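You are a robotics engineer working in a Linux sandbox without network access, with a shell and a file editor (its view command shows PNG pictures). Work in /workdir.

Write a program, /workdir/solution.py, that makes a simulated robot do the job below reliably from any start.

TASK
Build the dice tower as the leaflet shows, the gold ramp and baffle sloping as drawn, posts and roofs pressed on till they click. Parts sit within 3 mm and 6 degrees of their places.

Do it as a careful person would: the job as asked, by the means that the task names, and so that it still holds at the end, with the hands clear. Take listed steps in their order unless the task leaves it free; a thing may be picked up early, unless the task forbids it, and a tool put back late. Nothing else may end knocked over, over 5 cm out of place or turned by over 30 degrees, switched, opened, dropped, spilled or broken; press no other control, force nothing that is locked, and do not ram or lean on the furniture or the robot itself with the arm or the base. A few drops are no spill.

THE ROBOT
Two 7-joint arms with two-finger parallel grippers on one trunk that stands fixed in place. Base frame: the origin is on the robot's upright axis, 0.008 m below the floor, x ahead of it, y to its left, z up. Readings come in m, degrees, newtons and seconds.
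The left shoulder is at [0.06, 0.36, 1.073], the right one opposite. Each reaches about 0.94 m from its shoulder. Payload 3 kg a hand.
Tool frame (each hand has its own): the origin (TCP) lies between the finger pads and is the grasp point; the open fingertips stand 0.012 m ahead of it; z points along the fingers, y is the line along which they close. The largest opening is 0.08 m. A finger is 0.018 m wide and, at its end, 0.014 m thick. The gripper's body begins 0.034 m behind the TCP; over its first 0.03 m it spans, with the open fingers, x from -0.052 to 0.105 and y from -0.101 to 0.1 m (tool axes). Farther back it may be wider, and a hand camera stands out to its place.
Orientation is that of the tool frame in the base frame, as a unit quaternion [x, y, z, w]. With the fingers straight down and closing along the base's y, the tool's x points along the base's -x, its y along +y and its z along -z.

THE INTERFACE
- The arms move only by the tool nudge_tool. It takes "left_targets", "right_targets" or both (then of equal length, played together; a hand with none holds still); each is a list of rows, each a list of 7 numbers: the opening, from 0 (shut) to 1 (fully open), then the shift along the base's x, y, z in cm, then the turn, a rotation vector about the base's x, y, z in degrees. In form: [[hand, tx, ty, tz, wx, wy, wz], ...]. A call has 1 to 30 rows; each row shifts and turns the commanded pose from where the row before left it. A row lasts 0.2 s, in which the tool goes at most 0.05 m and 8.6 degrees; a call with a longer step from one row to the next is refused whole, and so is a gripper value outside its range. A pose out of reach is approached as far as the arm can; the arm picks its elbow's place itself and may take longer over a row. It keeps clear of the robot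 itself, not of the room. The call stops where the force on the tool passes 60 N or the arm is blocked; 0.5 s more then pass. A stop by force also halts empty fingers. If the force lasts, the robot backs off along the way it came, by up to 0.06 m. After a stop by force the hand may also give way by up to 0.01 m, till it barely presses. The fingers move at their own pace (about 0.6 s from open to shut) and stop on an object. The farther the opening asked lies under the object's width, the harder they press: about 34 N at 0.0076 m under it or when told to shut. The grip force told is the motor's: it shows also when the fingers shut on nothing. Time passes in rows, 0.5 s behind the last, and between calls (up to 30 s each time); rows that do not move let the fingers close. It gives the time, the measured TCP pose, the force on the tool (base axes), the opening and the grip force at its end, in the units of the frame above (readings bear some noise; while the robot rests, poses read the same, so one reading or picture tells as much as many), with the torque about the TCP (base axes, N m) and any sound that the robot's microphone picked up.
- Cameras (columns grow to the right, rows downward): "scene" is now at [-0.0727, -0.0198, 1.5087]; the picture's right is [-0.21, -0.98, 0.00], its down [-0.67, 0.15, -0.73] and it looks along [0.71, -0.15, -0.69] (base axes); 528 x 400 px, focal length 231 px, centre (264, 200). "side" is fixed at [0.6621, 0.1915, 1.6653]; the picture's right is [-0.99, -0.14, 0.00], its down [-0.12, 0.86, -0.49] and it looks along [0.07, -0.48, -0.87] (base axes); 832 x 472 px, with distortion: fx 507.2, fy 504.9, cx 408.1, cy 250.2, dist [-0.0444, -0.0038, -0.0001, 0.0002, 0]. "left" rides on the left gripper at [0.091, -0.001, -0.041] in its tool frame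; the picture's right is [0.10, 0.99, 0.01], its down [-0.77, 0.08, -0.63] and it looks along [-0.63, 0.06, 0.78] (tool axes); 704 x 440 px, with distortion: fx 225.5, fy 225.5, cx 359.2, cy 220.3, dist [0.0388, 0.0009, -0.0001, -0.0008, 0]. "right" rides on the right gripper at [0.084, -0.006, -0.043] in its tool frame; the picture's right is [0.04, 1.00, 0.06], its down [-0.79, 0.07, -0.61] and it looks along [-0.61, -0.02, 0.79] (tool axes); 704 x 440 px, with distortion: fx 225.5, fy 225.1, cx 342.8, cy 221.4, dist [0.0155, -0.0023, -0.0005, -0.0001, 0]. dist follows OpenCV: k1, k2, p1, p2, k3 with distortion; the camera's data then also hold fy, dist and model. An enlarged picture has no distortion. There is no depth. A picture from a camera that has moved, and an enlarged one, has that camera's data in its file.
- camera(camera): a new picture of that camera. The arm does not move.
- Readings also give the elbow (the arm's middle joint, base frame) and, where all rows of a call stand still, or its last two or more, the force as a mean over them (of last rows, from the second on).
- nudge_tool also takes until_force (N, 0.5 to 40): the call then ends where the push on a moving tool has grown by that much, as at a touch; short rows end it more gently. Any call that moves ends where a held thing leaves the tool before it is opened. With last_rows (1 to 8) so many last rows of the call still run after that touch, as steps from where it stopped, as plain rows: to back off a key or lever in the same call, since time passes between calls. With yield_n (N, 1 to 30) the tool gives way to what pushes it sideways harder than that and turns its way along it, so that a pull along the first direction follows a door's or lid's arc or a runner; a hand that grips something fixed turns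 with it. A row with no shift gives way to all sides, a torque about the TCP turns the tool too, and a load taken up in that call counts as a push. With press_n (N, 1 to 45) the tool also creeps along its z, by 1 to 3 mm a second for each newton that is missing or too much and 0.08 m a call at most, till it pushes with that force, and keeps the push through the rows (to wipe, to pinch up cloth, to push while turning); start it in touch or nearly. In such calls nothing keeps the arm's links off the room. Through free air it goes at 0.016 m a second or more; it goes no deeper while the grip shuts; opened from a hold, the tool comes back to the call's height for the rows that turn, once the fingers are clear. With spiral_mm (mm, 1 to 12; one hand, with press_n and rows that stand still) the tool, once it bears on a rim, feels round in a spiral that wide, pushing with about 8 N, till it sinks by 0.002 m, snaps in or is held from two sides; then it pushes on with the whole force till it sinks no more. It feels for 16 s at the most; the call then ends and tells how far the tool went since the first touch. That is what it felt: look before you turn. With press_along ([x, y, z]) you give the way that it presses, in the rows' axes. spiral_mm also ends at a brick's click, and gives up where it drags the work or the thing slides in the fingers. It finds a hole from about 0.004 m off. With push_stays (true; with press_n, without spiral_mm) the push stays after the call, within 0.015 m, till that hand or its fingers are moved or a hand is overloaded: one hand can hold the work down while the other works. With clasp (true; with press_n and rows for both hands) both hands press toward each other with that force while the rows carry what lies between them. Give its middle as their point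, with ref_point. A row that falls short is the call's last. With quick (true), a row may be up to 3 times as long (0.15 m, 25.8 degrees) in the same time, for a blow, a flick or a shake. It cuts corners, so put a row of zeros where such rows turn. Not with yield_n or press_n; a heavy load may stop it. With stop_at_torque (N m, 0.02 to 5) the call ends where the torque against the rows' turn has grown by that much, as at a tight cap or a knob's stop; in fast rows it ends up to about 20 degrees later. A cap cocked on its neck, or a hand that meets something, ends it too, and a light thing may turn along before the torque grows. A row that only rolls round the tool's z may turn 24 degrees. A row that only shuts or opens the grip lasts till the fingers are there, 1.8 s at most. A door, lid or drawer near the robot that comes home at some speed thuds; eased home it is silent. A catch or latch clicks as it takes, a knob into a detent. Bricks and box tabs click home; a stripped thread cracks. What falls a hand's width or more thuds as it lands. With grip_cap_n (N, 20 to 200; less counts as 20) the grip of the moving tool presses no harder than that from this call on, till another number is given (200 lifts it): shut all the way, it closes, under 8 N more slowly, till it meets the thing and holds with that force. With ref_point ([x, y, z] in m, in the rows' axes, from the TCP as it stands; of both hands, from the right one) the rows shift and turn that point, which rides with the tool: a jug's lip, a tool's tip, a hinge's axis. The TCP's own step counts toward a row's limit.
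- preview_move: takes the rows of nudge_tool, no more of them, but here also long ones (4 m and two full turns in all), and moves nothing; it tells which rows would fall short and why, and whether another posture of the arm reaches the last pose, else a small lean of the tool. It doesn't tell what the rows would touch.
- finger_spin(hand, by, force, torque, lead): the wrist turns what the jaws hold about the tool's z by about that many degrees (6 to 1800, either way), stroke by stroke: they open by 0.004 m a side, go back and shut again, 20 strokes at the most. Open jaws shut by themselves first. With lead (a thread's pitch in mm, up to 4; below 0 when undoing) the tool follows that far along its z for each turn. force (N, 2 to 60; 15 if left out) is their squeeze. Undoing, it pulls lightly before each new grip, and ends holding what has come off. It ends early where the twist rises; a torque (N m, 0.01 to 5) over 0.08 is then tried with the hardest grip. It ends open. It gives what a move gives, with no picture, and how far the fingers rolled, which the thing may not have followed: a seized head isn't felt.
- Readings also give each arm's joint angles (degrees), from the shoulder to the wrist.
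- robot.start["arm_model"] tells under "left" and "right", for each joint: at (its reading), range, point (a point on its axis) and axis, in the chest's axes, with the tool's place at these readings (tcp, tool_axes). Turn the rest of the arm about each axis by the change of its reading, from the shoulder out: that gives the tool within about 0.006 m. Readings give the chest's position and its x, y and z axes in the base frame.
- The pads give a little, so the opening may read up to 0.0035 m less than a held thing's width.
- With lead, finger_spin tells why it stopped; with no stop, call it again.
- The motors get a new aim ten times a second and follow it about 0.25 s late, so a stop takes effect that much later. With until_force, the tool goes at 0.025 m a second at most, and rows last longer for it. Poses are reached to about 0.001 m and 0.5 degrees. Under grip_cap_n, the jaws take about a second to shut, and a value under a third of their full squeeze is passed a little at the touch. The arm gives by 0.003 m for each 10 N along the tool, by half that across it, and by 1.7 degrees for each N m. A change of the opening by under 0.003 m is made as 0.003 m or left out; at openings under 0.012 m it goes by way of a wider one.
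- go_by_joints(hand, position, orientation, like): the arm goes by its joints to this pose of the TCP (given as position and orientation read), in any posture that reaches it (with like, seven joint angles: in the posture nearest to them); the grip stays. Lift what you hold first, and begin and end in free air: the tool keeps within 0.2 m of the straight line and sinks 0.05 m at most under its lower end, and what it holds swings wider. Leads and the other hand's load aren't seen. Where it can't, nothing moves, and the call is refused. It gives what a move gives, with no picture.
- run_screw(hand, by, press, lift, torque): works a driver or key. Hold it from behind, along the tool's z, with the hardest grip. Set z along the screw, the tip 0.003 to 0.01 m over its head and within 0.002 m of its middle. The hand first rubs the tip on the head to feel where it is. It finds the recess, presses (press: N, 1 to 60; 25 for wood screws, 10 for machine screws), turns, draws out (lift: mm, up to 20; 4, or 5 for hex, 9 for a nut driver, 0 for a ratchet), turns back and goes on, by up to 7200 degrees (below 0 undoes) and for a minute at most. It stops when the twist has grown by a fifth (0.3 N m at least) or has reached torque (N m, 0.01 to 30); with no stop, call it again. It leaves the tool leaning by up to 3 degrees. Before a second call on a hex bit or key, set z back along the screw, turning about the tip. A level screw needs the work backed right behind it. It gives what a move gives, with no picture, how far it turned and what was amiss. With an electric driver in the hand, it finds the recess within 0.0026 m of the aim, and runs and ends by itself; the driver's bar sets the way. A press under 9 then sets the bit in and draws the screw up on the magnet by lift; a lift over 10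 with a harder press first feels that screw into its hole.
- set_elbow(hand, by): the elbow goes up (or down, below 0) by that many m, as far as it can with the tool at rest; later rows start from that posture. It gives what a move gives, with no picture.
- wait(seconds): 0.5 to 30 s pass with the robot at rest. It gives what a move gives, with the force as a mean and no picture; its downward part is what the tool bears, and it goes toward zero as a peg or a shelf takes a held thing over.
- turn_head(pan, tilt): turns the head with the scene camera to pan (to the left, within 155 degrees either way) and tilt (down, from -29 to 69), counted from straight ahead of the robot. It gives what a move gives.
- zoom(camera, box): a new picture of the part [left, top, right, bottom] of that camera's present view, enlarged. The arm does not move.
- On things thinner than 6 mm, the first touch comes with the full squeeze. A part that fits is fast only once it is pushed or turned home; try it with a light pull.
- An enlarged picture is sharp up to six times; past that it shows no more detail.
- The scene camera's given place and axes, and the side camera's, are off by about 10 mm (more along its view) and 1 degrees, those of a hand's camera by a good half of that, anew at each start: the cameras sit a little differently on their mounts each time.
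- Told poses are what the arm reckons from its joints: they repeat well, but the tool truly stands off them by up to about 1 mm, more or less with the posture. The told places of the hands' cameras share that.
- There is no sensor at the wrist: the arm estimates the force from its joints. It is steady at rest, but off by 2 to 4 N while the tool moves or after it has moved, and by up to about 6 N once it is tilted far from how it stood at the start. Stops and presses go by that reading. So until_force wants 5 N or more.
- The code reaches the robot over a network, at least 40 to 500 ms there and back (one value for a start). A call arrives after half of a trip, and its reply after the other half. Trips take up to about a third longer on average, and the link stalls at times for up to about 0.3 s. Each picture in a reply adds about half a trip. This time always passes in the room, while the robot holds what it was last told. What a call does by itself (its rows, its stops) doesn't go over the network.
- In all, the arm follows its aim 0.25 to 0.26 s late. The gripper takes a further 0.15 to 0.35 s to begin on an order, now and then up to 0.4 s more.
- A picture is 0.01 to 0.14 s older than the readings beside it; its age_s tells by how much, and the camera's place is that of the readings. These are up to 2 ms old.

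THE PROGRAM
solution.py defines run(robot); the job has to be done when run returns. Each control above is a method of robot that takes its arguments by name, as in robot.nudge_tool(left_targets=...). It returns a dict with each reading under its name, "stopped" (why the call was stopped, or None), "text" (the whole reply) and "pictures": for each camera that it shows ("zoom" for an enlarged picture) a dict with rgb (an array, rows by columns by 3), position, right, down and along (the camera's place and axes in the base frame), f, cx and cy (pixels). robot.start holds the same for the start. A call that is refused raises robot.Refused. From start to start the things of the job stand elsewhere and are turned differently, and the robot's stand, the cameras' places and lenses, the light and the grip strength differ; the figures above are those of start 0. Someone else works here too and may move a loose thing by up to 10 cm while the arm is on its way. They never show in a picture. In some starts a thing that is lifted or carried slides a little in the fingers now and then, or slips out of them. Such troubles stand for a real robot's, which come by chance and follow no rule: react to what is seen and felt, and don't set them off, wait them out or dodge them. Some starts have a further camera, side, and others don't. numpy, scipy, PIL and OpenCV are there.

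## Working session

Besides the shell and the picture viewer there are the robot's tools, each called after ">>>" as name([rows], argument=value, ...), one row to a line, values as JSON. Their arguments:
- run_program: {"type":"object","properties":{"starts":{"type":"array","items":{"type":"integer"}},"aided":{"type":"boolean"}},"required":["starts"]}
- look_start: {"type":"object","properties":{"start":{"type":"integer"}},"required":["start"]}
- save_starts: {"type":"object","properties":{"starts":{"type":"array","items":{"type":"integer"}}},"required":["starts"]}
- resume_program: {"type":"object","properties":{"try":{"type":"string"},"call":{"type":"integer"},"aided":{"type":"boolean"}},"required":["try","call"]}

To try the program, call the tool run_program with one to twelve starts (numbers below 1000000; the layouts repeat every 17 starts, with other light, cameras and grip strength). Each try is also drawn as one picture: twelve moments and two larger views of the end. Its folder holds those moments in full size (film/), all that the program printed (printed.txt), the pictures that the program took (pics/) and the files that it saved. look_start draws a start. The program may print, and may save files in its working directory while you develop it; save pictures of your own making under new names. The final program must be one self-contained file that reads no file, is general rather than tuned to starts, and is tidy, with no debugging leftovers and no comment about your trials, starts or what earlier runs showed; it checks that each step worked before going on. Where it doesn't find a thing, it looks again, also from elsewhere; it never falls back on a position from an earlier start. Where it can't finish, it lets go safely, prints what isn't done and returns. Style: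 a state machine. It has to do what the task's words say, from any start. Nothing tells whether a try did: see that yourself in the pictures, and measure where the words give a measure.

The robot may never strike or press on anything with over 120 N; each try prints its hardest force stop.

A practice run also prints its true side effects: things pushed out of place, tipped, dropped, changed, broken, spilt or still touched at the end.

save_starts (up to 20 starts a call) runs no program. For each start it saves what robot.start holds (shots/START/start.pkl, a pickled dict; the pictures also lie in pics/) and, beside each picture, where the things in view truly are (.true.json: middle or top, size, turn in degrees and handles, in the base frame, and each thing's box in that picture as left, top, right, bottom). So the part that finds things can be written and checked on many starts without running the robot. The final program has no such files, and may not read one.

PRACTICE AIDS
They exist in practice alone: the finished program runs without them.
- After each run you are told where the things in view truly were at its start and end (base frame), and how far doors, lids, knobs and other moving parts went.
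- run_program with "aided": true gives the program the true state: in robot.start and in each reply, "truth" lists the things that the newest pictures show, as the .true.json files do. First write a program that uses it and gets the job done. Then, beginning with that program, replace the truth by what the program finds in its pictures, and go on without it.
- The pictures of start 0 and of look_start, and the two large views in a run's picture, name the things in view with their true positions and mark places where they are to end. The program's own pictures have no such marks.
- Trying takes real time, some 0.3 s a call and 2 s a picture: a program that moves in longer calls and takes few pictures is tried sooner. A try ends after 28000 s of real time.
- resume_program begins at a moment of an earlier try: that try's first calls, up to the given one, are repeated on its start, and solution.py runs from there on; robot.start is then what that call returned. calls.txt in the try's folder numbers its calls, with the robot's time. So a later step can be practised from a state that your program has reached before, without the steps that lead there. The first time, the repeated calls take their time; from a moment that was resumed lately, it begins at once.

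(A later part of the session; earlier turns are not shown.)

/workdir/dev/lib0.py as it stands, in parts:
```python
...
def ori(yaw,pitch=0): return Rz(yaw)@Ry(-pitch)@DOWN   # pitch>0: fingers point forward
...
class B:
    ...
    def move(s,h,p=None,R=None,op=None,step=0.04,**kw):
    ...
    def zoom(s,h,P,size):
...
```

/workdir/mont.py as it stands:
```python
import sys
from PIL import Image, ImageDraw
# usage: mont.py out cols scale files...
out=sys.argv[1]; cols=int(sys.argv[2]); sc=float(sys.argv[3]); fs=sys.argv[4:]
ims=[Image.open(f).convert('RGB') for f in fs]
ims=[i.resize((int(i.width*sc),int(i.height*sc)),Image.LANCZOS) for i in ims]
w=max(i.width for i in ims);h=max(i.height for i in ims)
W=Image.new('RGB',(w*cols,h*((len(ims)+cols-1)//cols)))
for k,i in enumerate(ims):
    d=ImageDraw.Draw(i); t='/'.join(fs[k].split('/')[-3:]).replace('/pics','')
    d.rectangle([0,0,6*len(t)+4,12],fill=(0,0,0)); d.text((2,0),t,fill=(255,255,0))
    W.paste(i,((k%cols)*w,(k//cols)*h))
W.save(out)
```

>>> run_program(starts=[0], aided=true)

```text
start 0: the program ran to its end; ended at 11 s after 12 calls; force stops 0; side effects: none; picture: runs/004_start0/film.png
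truly, at the start (base frame, m): tower courtyard middle [0.769, -0.309, 0.762], turned -90.0 degrees; dice ramp middle [0.793, -0.009, 0.763], turned -112.0 degrees; gate wall middle [0.699, -0.572, 0.776], turned 76.0 degrees; window wall middle [0.616, -0.551, 0.776], turned -104.0 degrees; plain wall middle [0.658, -0.561, 0.776], turned -104.0 degrees; window wall middle [0.729, -0.095, 0.776], turned -104.0 degrees; plain wall middle [0.741, -0.582, 0.776], turned -104.0 degrees; window wall middle [0.771, -0.105, 0.776], turned 76.0 degrees; plain wall middle [0.854, -0.126, 0.776], turned -104.0 degrees; window wall middle [0.813, -0.115, 0.776], turned -104.0 degrees; dice baffle middle [0.705, 0.052, 0.762], turned -115.0 degrees; battlement crown middle [0.697, -0.77, 0.757], turned -121.0 degrees; grooved post middle [0.705, -0.192, 0.814], turned -104.0 degrees; grooved post middle [0.747, -0.202, 0.814], turned -104.0 degrees; grooved post middle [0.789, -0.212, 0.814], turned -104.0 degrees; grooved post middle [0.83, -0.223, 0.814], turned -104.0 degrees
truly, at the end (base frame, m): tower courtyard middle [0.769, -0.309, 0.762], turned -90.0 degrees; dice ramp middle [0.793, -0.009, 0.763], turned -112.0 degrees; gate wall middle [0.699, -0.572, 0.776], turned 76.0 degrees; window wall middle [0.616, -0.551, 0.776], turned -104.0 degrees; plain wall middle [0.658, -0.561, 0.776], turned -104.0 degrees; window wall middle [0.729, -0.095, 0.776], turned -104.0 degrees; plain wall middle [0.741, -0.582, 0.776], turned -104.0 degrees; window wall middle [0.771, -0.105, 0.776], turned 76.0 degrees; plain wall middle [0.854, -0.126, 0.776], turned -104.0 degrees; window wall middle [0.813, -0.115, 0.776], turned -104.0 degrees; dice baffle middle [0.705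, 0.052, 0.762], turned -115.0 degrees; battlement crown middle [0.697, -0.77, 0.757], turned -121.0 degrees; grooved post middle [0.705, -0.192, 0.814], turned -104.0 degrees; grooved post middle [0.747, -0.202, 0.814], turned -104.0 degrees; grooved post middle [0.789, -0.212, 0.814], turned -104.0 degrees; grooved post middle [0.83, -0.223, 0.814], turned -104.0 degrees
nudge right 11 t 3.0 [0.7992, -0.3306, 1.1207] [0.121, 0.993, -0.001, 0.0] F [0.8, 1.8, 0.4] w 0.0801 None [] real 1.4
nudge right 4 t 4.7 [0.8498, -0.3408, 1.0506] [0.119, 0.969, -0.025, 0.214] F [-0.1, 2.4, 0.2] w 0.0801 None [] real 0.8
```

```bash
cd /workdir && python3 -c "
from PIL import Image
import glob
fs=sorted(glob.glob('runs/004_start0/pics/*zoom.png'))
W=Image.new('RGB',(500*4,440*3))
for k,f in enumerate(fs):
    W.paste(Image.open(f).rotate(180).crop((102,0,602,440)).point(lambda v:int(255*(v/255)**1.8)),((k%4)*500,(k//4)*440))
W.save('v/a.png')"
```

```text
(no output)
```

View /workdir/v/a.png

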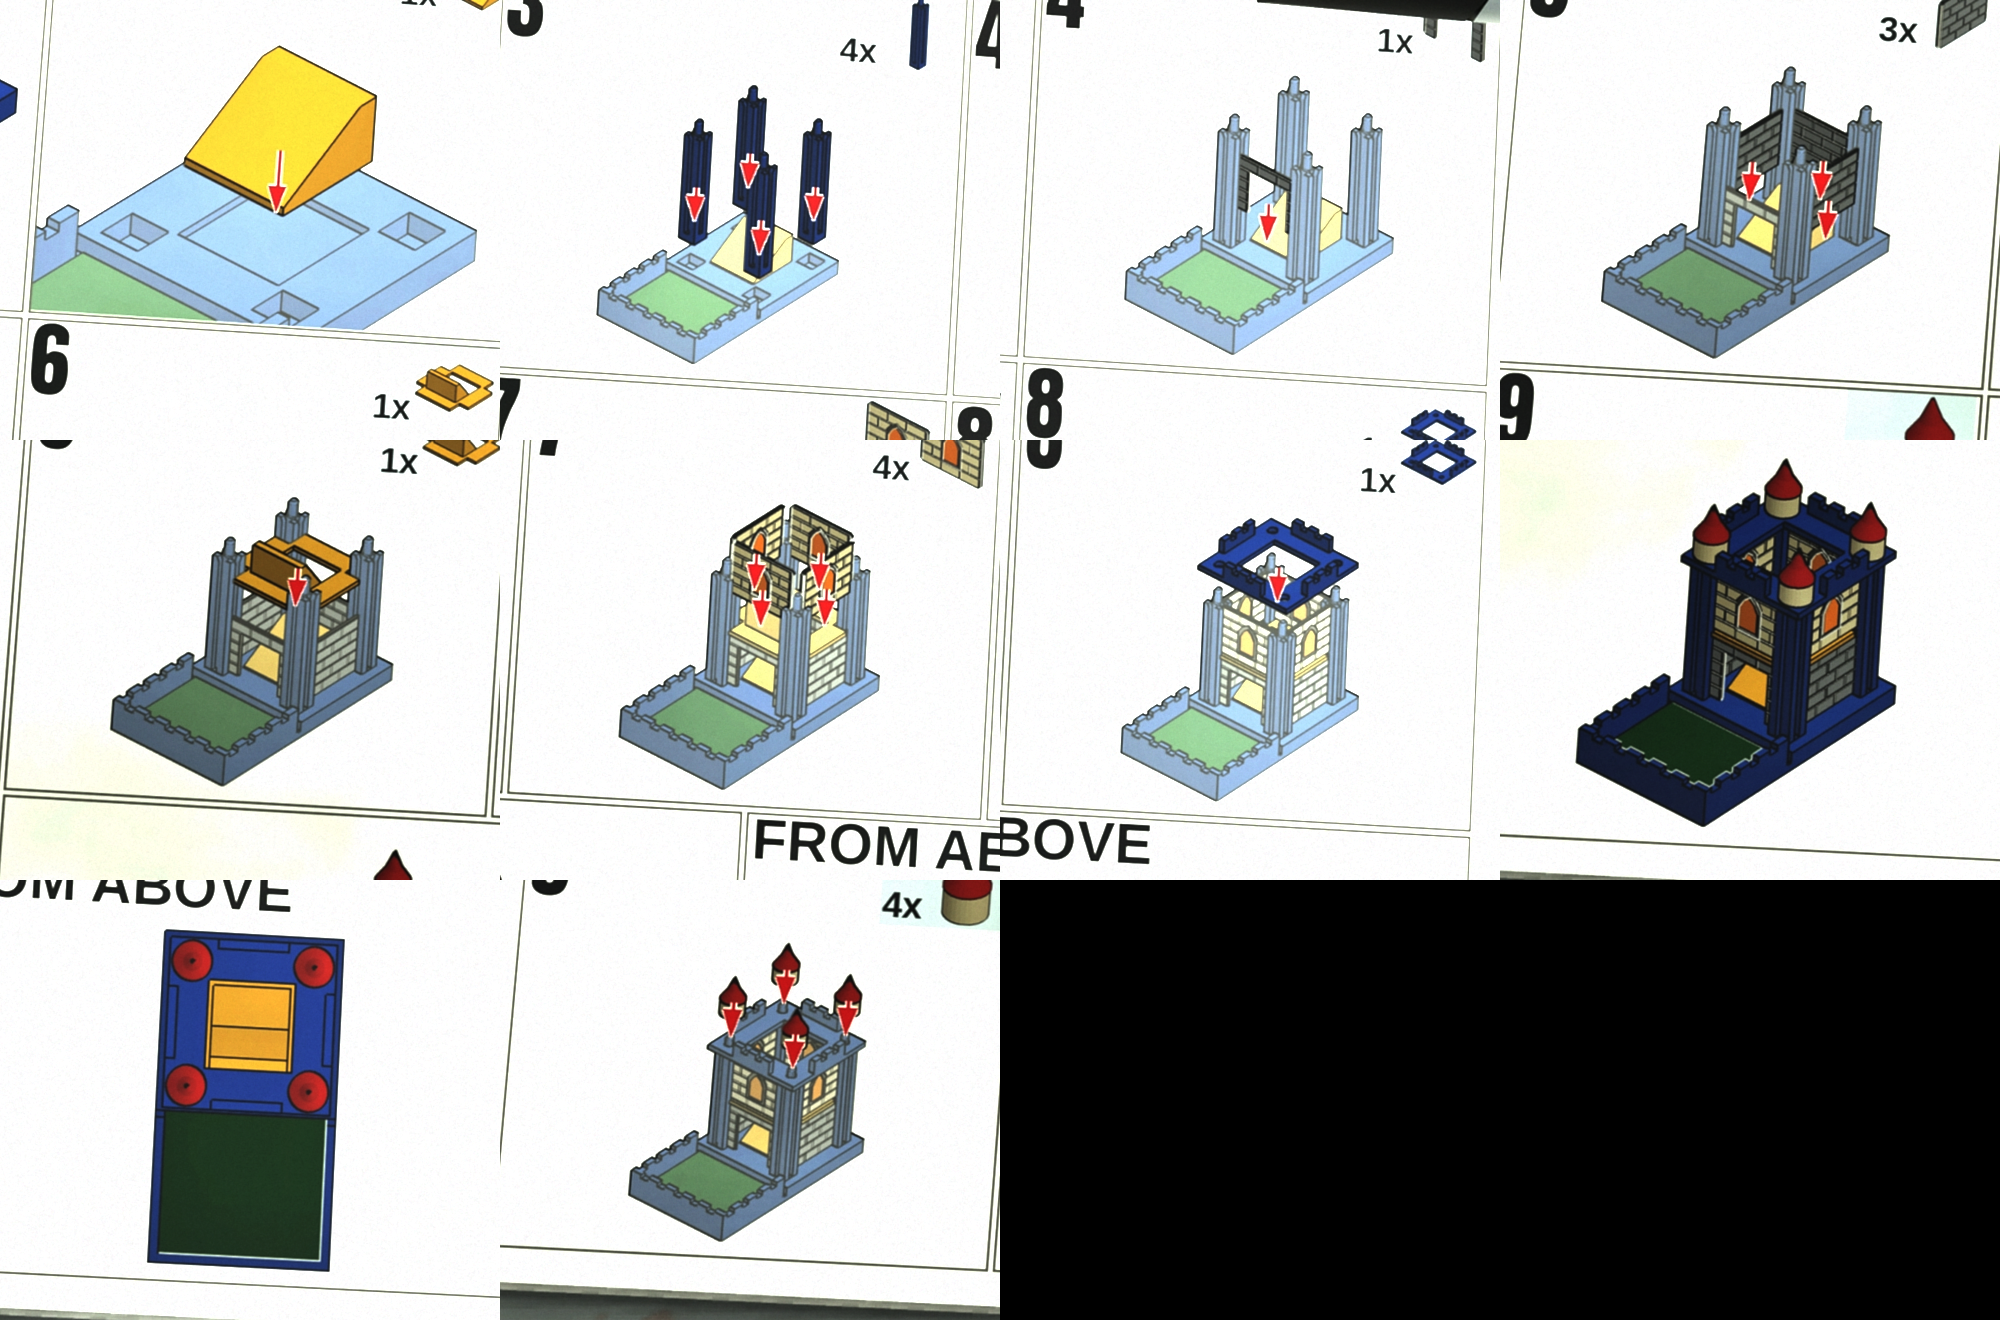

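```bash
cd /workdir && cat >> dev/lib0.py <<'E'
    def view(s,h,P,yaw,pitch,dist,size,off=12):
        """camera at dist from P, P seen 'off' degrees above the optical axis"""
        R=ori(yaw,pitch); m=s.mount[h]
        ray=np.cos(np.radians(off))*m['along']-np.sin(np.radians(off))*m['down']
        p=np.array(P)-R@(m['position']+dist*ray)
        s.move(h,p,R); s.move(h,p,R)
        return s.zoom(h,P,size)
E
cat dev/lib0.py > solution.py; cat >> solution.py <<'E'
def run(robot):
    b=B(robot)
    b.move('left',[0.6,0.2,1.05],ori(0,0))
    T=[0.812,-0.309,0.76]
    for yaw,pitch in [(0,0),(0,-15),(50,0),(-50,0),(0,20),(85,-15),(-85,-15)]:
        b.view('right',[0.78,-0.309,0.76],yaw,pitch,0.26,0.2)
    for yaw,pitch in [(0,-10),(60,0),(-60,0),(20,20)]:
        b.view('right',[0.705,-0.192,0.865],yaw,pitch,0.14,0.05)
    for yaw,pitch in [(0,-10),(-60,0),(30,10)]:
        b.view('right',[0.697,-0.77,0.755],yaw,pitch,0.2,0.14)
    for yaw,pitch in [(-14,-15),(-60,10),(-14,25)]:
        b.view('right',[0.67,-0.565,0.78],yaw,pitch,0.2,0.16)
    b.move('right',[0.55,-0.45,1.05],ori(0,0))
    for yaw,pitch in [(0,-10),(-70,10),(40,10)]:
        b.view('left',[0.705,0.052,0.755],yaw,pitch,0.2,0.12)
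    for yaw,pitch in [(0,0),(-70,10),(30,20)]:
        b.view('left',[0.793,-0.009,0.76],yaw,pitch,0.22,0.09)
    b.move('left',[0.55,0.1,1.05],ori(0,0))
    b.move('right',[0.55,-0.25,1.0],ori(0,0))
    b.view('left',[0.54,-0.25,1.05],-90,55,0.38,0.24)
    b.move('right',[0.55,-0.25,1.0],ori(90,0))
    b.zoom('left',[0.55,-0.25,1.05],0.24)
    b.move('right',[0.55,-0.25,1.0],ori(-90,0),op=0.3)
    b.zoom('left',[0.55,-0.25,1.05],0.24)
    b.zoom('left',[0.55,-0.25,1.01],0.08)
    robot.camera(camera='right')
    b.move('right',op=0)
    b.move('right',op=0)
    b.zoom('right',[0.55,-0.25,1.0],0.06)
E
```

```text
(no output)
```

>>> run_program(starts=[0], aided=true)

```text
start 0: the program ran to its end; ended at 141 s after 85 calls; force stops 0; side effects: none; picture: runs/005_start0/film.png
truly, at the start (base frame, m): tower courtyard middle [0.769, -0.309, 0.762], turned -90.0 degrees; dice ramp middle [0.793, -0.009, 0.763], turned -112.0 degrees; gate wall middle [0.699, -0.572, 0.776], turned 76.0 degrees; window wall middle [0.616, -0.551, 0.776], turned -104.0 degrees; plain wall middle [0.658, -0.561, 0.776], turned -104.0 degrees; window wall middle [0.729, -0.095, 0.776], turned -104.0 degrees; plain wall middle [0.741, -0.582, 0.776], turned -104.0 degrees; window wall middle [0.771, -0.105, 0.776], turned 76.0 degrees; plain wall middle [0.854, -0.126, 0.776], turned -104.0 degrees; window wall middle [0.813, -0.115, 0.776], turned -104.0 degrees; dice baffle middle [0.705, 0.052, 0.762], turned -115.0 degrees; battlement crown middle [0.697, -0.77, 0.757], turned -121.0 degrees; grooved post middle [0.705, -0.192, 0.814], turned -104.0 degrees; grooved post middle [0.747, -0.202, 0.814], turned -104.0 degrees; grooved post middle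 [0.789, -0.212, 0.814], turned -104.0 degrees; grooved post middle [0.83, -0.223, 0.814], turned -104.0 degrees
truly, at the end (base frame, m): tower courtyard middle [0.769, -0.309, 0.762], turned -90.0 degrees; dice ramp middle [0.793, -0.009, 0.763], turned -112.0 degrees; gate wall middle [0.699, -0.572, 0.776], turned 76.0 degrees; window wall middle [0.616, -0.551, 0.776], turned -104.0 degrees; plain wall middle [0.658, -0.561, 0.776], turned -104.0 degrees; window wall middle [0.729, -0.095, 0.776], turned -104.0 degrees; plain wall middle [0.741, -0.582, 0.776], turned -104.0 degrees; window wall middle [0.771, -0.105, 0.776], turned 76.0 degrees; plain wall middle [0.854, -0.126, 0.776], turned -104.0 degrees; window wall middle [0.813, -0.115, 0.776], turned -104.0 degrees; dice baffle middle [0.705, 0.052, 0.762], turned -115.0 degrees; battlement crown middle [0.697, -0.77, 0.757], turned -121.0 degrees; grooved post middle [0.705, -0.192, 0.814], turned -104.0 degrees; grooved post middle [0.747, -0.202, 0.814], turned -104.0 degrees; grooved post middle [0.789, -0.212, 0.814], turned -104.0 degrees; grooved post middle [0.83, -0.223, 0.814], turned -104.0 degrees
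01 None [] real 2.1
nudge left 1 t 99.4 [0.6916, 0.0305, 0.8894] [-0.338, 0.937, 0.031, 0.084] F [0.5, 0.9, -3.4] w 0.0801 None [] real 0.6
zoom [248. 103. 470. 241.] 3.21 times; it has an f, cx and cy of its own
nudge left 6 t 102.4 [0.7763, -0.0131, 0.9121] [-0.029, 1.0, 0.004, 0.007] F [-1.5, -0.1, -3.0] w 0.0801 None [] real 1.3
nudge left 1 t 103.5 [0.7761, -0.0134, 0.9123] [-0.029, 1.0, 0.004, 0.007] F [-1.5, -0.5, -2.6] w 0.0801 None [] real 0.6
zoom [277. 131. 427. 225.] 4.72 times; it has an f, cx and cy of its own
nudge left 10 t 107.3 [0.7728, 0.0217, 0.9114] [0.573, 0.815, -0.05, 0.071] F [-1.5, 0.1, -2.6] w 0.0801 None [] real 1.6
nudge left 1 t 108.5 [0.7726, 0.0214, 0.91] [0.573, 0.815, -0.05, 0.071] F [-2.4, 0.3, -1.7] w 0.0801 None [] real 0.6
zoom [284. 125. 435. 220.] 4.68 times; it has an f, cx and cy of its own
nudge left 13 t 112.6 [0.7443, -0.0483, 0.9018] [-0.257, 0.951, 0.045, 0.168] F [-1.5, 0.2, -2.3] w 0.0801 None [] real 1.7
nudge left 1 t 113.8 [0.7444, -0.0465, 0.9021] [-0.255, 0.951, 0.043, 0.168] F [-2.6, 0.1, -3.8] w 0.0801 None [] real 0.5
zoom [284. 125. 435. 219.] 4.68 times; it has an f, cx and cy of its own
nudge left 8 t 117.0 [0.5492, 0.0997, 1.0498] [0.001, 1.0, 0.003, 0.001] F [-0.4, 0.2, -3.4] w 0.0801 None [] real 1.3
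nudge right 6 t 119.8 [0.5497, -0.2499, 1.0001] [0.0, 1.0, -0.001, -0.002] F [0.0, 0.0, -0.9] w 0.0801 None [] real 1.3
nudge left 13 t 123.3 [0.5246, 0.0398, 1.1554] [0.63, 0.623, -0.329, 0.327] F [-2.2, 1.0, -1.4] w 0.0801 None [] real 1.7
nudge left 1 t 124.4 [0.5246, 0.04, 1.1534] [0.624, 0.631, -0.326, 0.325] F [-0.3, 0.6, -1.3] w 0.0801 None [] real 0.5
zoom [242. 100. 474. 246.] 3.06 times; it has an f, cx and cy of its own
nudge right 12 t 128.3 [0.5505, -0.2487, 0.9997] [-0.707, 0.708, 0.002, -0.002] F [0.1, 0.2, 0.1] w 0.0801 None [] real 1.6
zoom [248. 101. 480. 246.] 3.06 times; it has an f, cx and cy of its own
nudge right 23 t 134.6 [0.5507, -0.2512, 1.0001] [0.707, 0.707, -0.001, 0.001] F [0.2, 0.2, -0.2] w 0.0242 None [] real 2.8
zoom [248. 101. 480. 246.] 3.06 times; it has an f, cx and cy of its own
zoom [327. 125. 405. 173.] 9.06 times; it has an f, cx and cy of its own
nudge right 1 t 138.7 [0.5509, -0.2503, 1.0002] [0.707, 0.707, -0.001, 0.001] F [-0.6, 0.0, -0.1] w 0.0 None [] real 1.1
nudge right 1 t 139.8 [0.5509, -0.2504, 1.0002] [0.707, 0.707, -0.001, 0.001] F [-0.5, 0.0, -0.1] w 0.0 None [] real 0.5
zoom [228. 248. 479. 406.] 2.81 times; it has an f, cx and cy of its own
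```

>>> save_starts(starts=[17,18,19,34,35,36,51,68,85,102,1000,1001,1002])

```text
shots/17: start.pkl, pics/000_scene.true.json, pics/000_right.true.json, pics/000_left.true.json, pics/000_side.true.json
shots/18: start.pkl, pics/000_scene.true.json, pics/000_right.true.json, pics/000_left.true.json, pics/000_side.true.json
shots/19: start.pkl, pics/000_scene.true.json, pics/000_right.true.json, pics/000_left.true.json, pics/000_side.true.json
shots/34: start.pkl, pics/000_scene.true.json, pics/000_right.true.json, pics/000_left.true.json, pics/000_side.true.json
shots/35: start.pkl, pics/000_scene.true.json, pics/000_right.true.json, pics/000_left.true.json, pics/000_side.true.json
shots/36: start.pkl, pics/000_scene.true.json, pics/000_right.true.json, pics/000_left.true.json, pics/000_side.true.json
shots/51: start.pkl, pics/000_scene.true.json, pics/000_right.true.json, pics/000_left.true.json, pics/000_side.true.json
shots/68: start.pkl, pics/000_scene.true.json, pics/000_right.true.json, pics/000_left.true.json, pics/000_side.true.json
shots/85: start.pkl, pics/000_scene.true.json, pics/000_right.true.json, pics/000_left.true.json, pics/000_side.true.json
shots/102: start.pkl, pics/000_scene.true.json, pics/000_right.true.json, pics/000_left.true.json, pics/000_side.true.json
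shots/1000: start.pkl, pics/000_scene.true.json, pics/000_right.true.json, pics/000_left.true.json, pics/000_side.true.json
shots/1001: start.pkl, pics/000_scene.true.json, pics/000_right.true.json, pics/000_left.true.json, pics/000_side.true.json
shots/1002: start.pkl, pics/000_scene.true.json, pics/000_right.true.json, pics/000_left.true.json, pics/000_side.true.json
```

```bash
cd /workdir; cat > summ2.py <<'E'
import json,pickle,glob,sys,numpy as np
def things(s):
    th={}
    for f in glob.glob(f'shots/{s}/pics/*.true.json'):
        for t in json.load(open(f))['things']:
            th[(t['name'],tuple(t.get('centre',t.get('top'))))]=t
    return list(th.values())
if __name__=='__main__':
  SL=np.array([.06,.36]);SR=np.array([.06,-.36])
  for s in list(range(17))+[17,34,51,68,85,102,18,35,19,36]:
    st=pickle.load(open(f'shots/{s}/start.pkl','rb'))
    T=things(s)
    c=[t for t in T if 'court' in t['name']][0]
    a=np.radians(c['yaw']+90); tw=np.array(c['centre'][:2])+0.044*np.array([np.cos(a),np.sin(a)])
    d=lambda p:(np.linalg.norm(np.array(p[:2])-SL),np.linalg.norm(np.array(p[:2])-SR))
    f=lambda n:' '.join('%2.0f/%2.0f'%tuple(100*x for x in d(t['centre'])) for t in sorted([t for t in T if n in t['name']],key=lambda t:(t['centre'][1]>c['centre'][1],t['centre'][0])))
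    print(s,c['centre'],c['yaw'],c['size'][1],'tower %.2f/%.2f'%d(tw),'| P',f('post'),'| W',f('wall'),'| r',f('ramp'),'| c',f('crown'), st['pictures']['left']['rgb'].shape[:2],st['pictures']['left']['f'],st['pictures']['scene']['f'])
E
python3 summ2.py; ls runs/005_start0/pics | grep zoom.png | tr '\n' ' '; python3 mont.py v/a.png 3 0.9 $(ls runs/005_start0/pics/*zoom.png | head -12)
```

```text
0 [0.769, -0.309, 0.762] -90.0 0.197 tower 1.01/0.75 | P 85/67 89/70 93/74 97/78 | W 107/59 110/63 113/67 116/72 81/72 85/76 89/79 93/83 | r 82/81 | c 130/76 (440, 704) 225.5 230.9
1 [0.784, -0.042, 0.75] -90.0 0.197 tower 0.87/0.83 | P 71/76 75/80 79/84 82/88 | W 96/68 98/72 101/76 104/81 66/81 70/85 74/89 79/93 | r 81/103 | c 109/73 (440, 704) 198.1 205.0
2 [0.769, 0.025, 0.751] -61.0 0.192 tower 0.81/0.85 | P 67/82 71/86 74/89 78/93 | W 92/73 94/77 97/82 100/86 62/87 66/90 70/94 74/97 | r 70/106 | c 106/81 (440, 704) 193.8 233.4
3 [0.828, -0.185, 0.749] -131.0 0.188 tower 0.99/0.81 | P 79/74 82/77 86/81 90/85 | W 102/66 105/70 108/75 111/79 74/79 78/82 82/86 86/89 | r 76/88 | c 115/70 (440, 704) 209.8 249.7
4 [0.712, -0.355, 0.747] -97.0 0.198 tower 1.00/0.70 | P 83/64 87/68 91/72 95/76 | W 106/56 109/61 112/65 115/69 79/69 83/73 87/77 91/80 | r 97/87 | c 129/77 (440, 704) 219.7 260.2
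5 [0.741, -0.26, 0.764] -90.0 0.194 tower 0.95/0.73 | P 81/70 85/74 89/78 92/81 | W 104/62 107/66 110/70 113/74 77/75 81/79 85/82 89/86 | r 86/95 | c 117/65 (440, 704) 225.7 272.9
6 [0.728, -0.226, 0.761] -96.0 0.2 tower 0.92/0.72 | P 79/72 83/76 87/80 91/84 | W 101/63 105/67 108/72 111/76 75/77 79/81 83/85 87/88 | r 83/91 | c 119/77 (440, 704) 216.1 197.7
7 [0.67, -0.286, 0.754] -117.0 0.188 tower 0.93/0.65 | P 82/65 86/69 90/73 94/76 | W 105/58 108/62 111/66 114/70 78/71 82/74 86/78 90/81 | r 88/85 | c 123/75 (440, 704) 211.2 197.7
8 [0.738, -0.174, 0.746] -99.0 0.195 tower 0.90/0.74 | P 76/71 80/75 84/79 87/83 | W 99/62 102/67 105/71 108/75 72/77 76/80 80/84 84/87 | r 84/102 | c 119/81 (440, 704) 179.1 260.1
9 [0.789, -0.15, 0.751] -62.0 0.202 tower 0.91/0.80 | P 74/74 78/78 82/82 86/86 | W 98/65 101/70 104/74 107/78 70/79 74/83 78/87 82/91 | r 78/100 | c 116/77 (440, 704) 291.3 230.1
10 [0.729, -0.05, 0.752] -83.0 0.189 tower 0.82/0.78 | P 72/78 76/81 80/85 83/89 | W 97/69 99/74 102/78 105/82 68/83 72/86 75/90 79/93 | r 89/110 | c 110/77 (440, 704) 217.8 227.0
11 [0.754, -0.109, 0.76] -65.0 0.191 tower 0.86/0.78 | P 75/75 78/79 82/83 86/86 | W 99/67 101/71 104/75 107/79 70/80 74/84 78/87 82/91 | r 100/82 | c 116/77 (440, 704) 183.5 264.6
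12 [0.828, -0.161, 0.749] -83.0 0.191 tower 0.96/0.84 | P 76/73 80/77 84/81 88/85 | W 100/65 103/69 106/73 109/77 72/79 76/82 80/86 84/89 | r 87/100 | c 105/59 (440, 704) 226.0 204.1
13 [0.684, -0.159, 0.76] -95.0 0.189 tower 0.85/0.70 | P 77/71 80/75 84/79 87/83 | W 100/63 103/68 106/72 109/76 72/77 76/80 79/84 83/87 | r 80/94 | c 113/63 (440, 704) 236.2 272.0
14 [0.784, -0.204, 0.751] -78.0 0.194 tower 0.95/0.78 | P 79/70 83/74 87/78 90/82 | W 102/62 105/66 108/70 111/75 75/76 79/79 83/83 87/86 | r 77/85 | c 115/68 (440, 704) 257.5 248.8
15 [0.824, -0.146, 0.764] -125.0 0.198 tower 0.96/0.82 | P 77/76 81/79 85/83 89/87 | W 100/67 103/71 106/75 109/80 73/81 77/84 81/88 85/92 | r 85/99 | c 109/66 (440, 704) 260.4 264.5
16 [0.716, -0.285, 0.76] -101.0 0.187 tower 0.96/0.70 | P 82/68 86/71 90/75 93/79 | W 105/60 108/64 111/68 114/72 78/73 82/76 86/80 90/83 | r 88/95 | c 125/76 (440, 704) 225.3 260.1
17 [0.769, -0.309, 0.762] -90.0 0.197 tower 1.01/0.75 | P 85/67 89/70 93/74 97/78 | W 107/59 110/63 113/67 116/72 81/72 85/76 89/79 93/83 | r 82/81 | c 130/76 (440, 704) 283.5 266.9
34 [0.769, -0.309, 0.762] -90.0 0.197 tower 1.01/0.75 | P 85/67 89/70 93/74 97/78 | W 107/59 110/63 113/67 116/72 81/72 85/76 89/79 93/83 | r 82/81 | c 130/76 (440, 704) 230.3 230.8
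51 [0.769, -0.309, 0.762] -90.0 0.197 tower 1.01/0.75 | P 85/67 89/70 93/74 97/78 | W 107/59 110/63 113/67 116/72 81/72 85/76 89/79 93/83 | r 82/81 | c 130/76 (440, 704) 274.1 234.2
68 [0.769, -0.309, 0.762] -90.0 0.197 tower 1.01/0.75 | P 85/67 89/70 93/74 97/78 | W 107/59 110/63 113/67 116/72 81/72 85/76 89/79 93/83 | r 82/81 | c 130/76 (440, 704) 220.1 196.8
85 [0.769, -0.309, 0.762] -90.0 0.197 tower 1.01/0.75 | P 85/67 89/70 93/74 97/78 | W 107/59 110/63 113/67 116/72 81/72 85/76 89/79 93/83 | r 82/81 | c 130/76 (440, 704) 234.5 206.0
102 [0.769, -0.309, 0.762] -90.0 0.197 tower 1.01/0.75 | P 85/67 89/70 93/74 97/78 | W 107/59 110/63 113/67 116/72 81/72 85/76 89/79 93/83 | r 82/81 | c 130/76 (440, 704) 214.6 196.9
18 [0.784, -0.042, 0.75] -90.0 0.197 tower 0.87/0.83 | P 71/76 75/80 79/84 82/88 | W 96/68 98/72 101/76 104/81 67/82 70/85 74/89 79/93 | r 81/103 | c 109/73 (440, 704) 237.8 207.0
35 [0.784, -0.042, 0.75] -90.0 0.197 tower 0.87/0.83 | P 71/76 75/80 79/84 82/88 | W 96/68 98/72 101/76 104/81 66/81 70/85 74/89 79/93 | r 81/103 | c 109/73 (440, 704) 240.7 245.2
19 [0.769, 0.025, 0.751] -61.0 0.192 tower 0.81/0.85 | P 67/82 71/86 74/89 78/93 | W 92/73 94/77 97/82 100/86 62/87 66/90 70/94 74/97 | r 70/106 | c 106/81 (440, 704) 216.8 248.6
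36 [0.769, 0.025, 0.751] -61.0 0.192 tower 0.81/0.85 | P 67/82 71/86 74/89 78/93 | W 92/73 94/77 97/82 100/86 62/87 66/90 70/94 74/97 | r 70/106 | c 106/81 (440, 704) 205.6 198.2
005_zoom.png 008_zoom.png 012_zoom.png 016_zoom.png 020_zoom.png 024_zoom.png 028_zoom.png 032_zoom.png 035_zoom.png 039_zoom.png 043_zoom.png 047_zoom.png 050_zoom.png 054_zoom.png 058_zoom.png 061_zoom.png 065_zoom.png 070_zoom.png 074_zoom.png 078_zoom.png 081_zoom.png 085_zoom.png 089_zoom.png 095_zoom.png 098_zoom.png 100_zoom.png 101_zoom.png 106_zoom.png 
```

View /workdir/v/a.png

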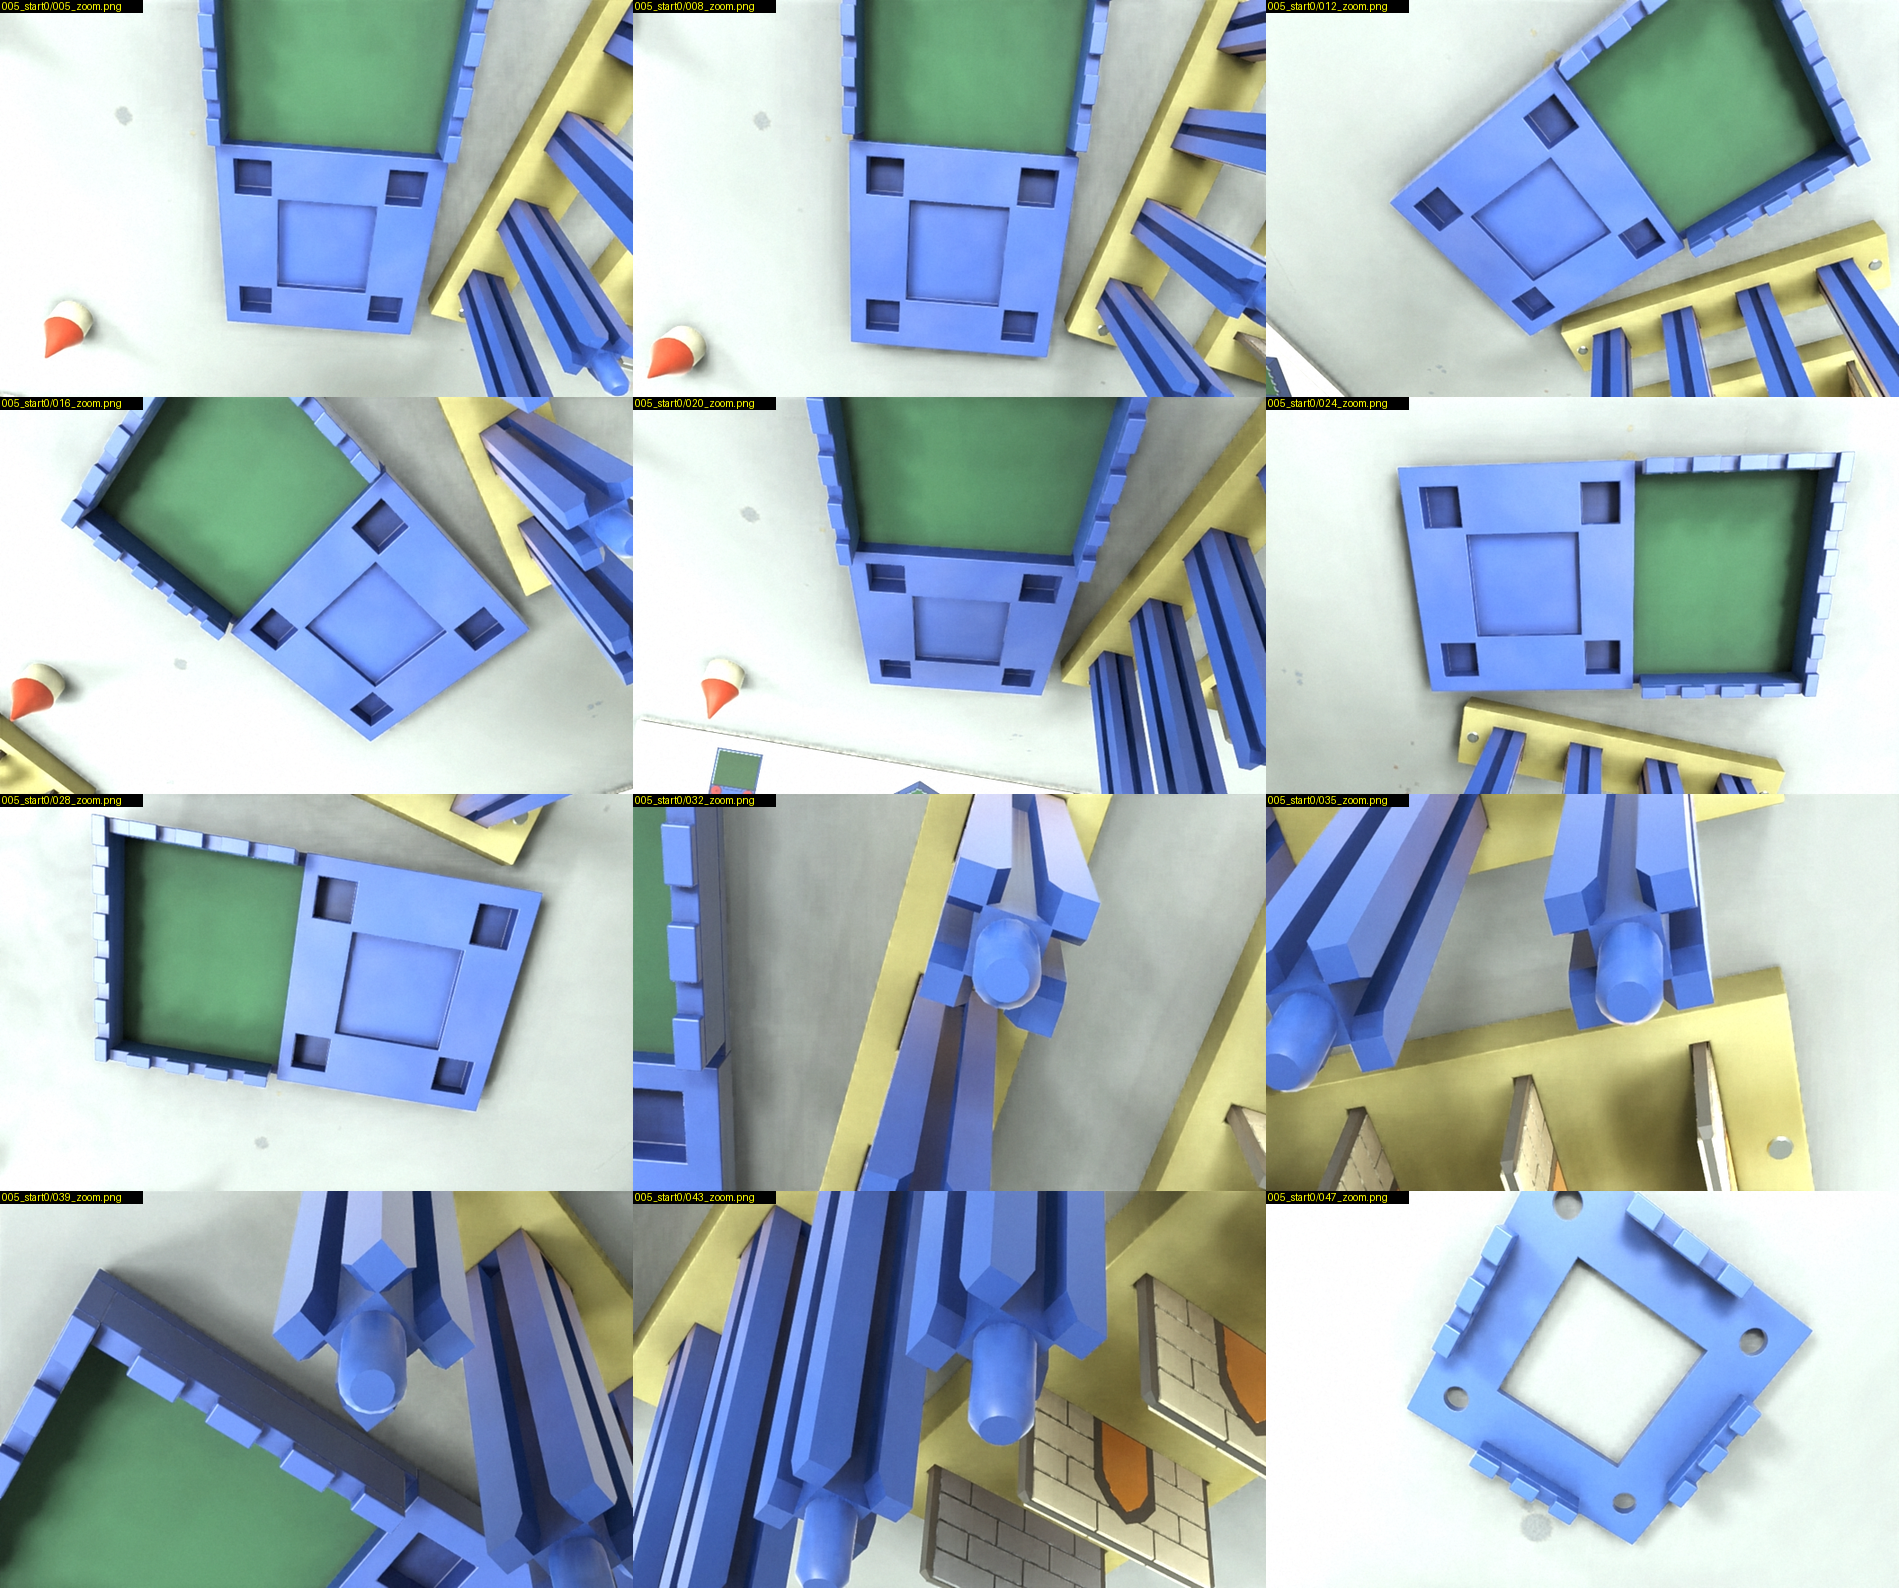

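```bash
cd /workdir && python3 mont.py v/a.png 3 0.85 $(ls runs/005_start0/pics/*zoom.png | tail -n +13 | head -11); python3 mont.py v/b.png 2 1 $(ls runs/005_start0/pics/*zoom.png | tail -n 5) runs/005_start0/pics/10*right.png
```

```text
(no output)
```

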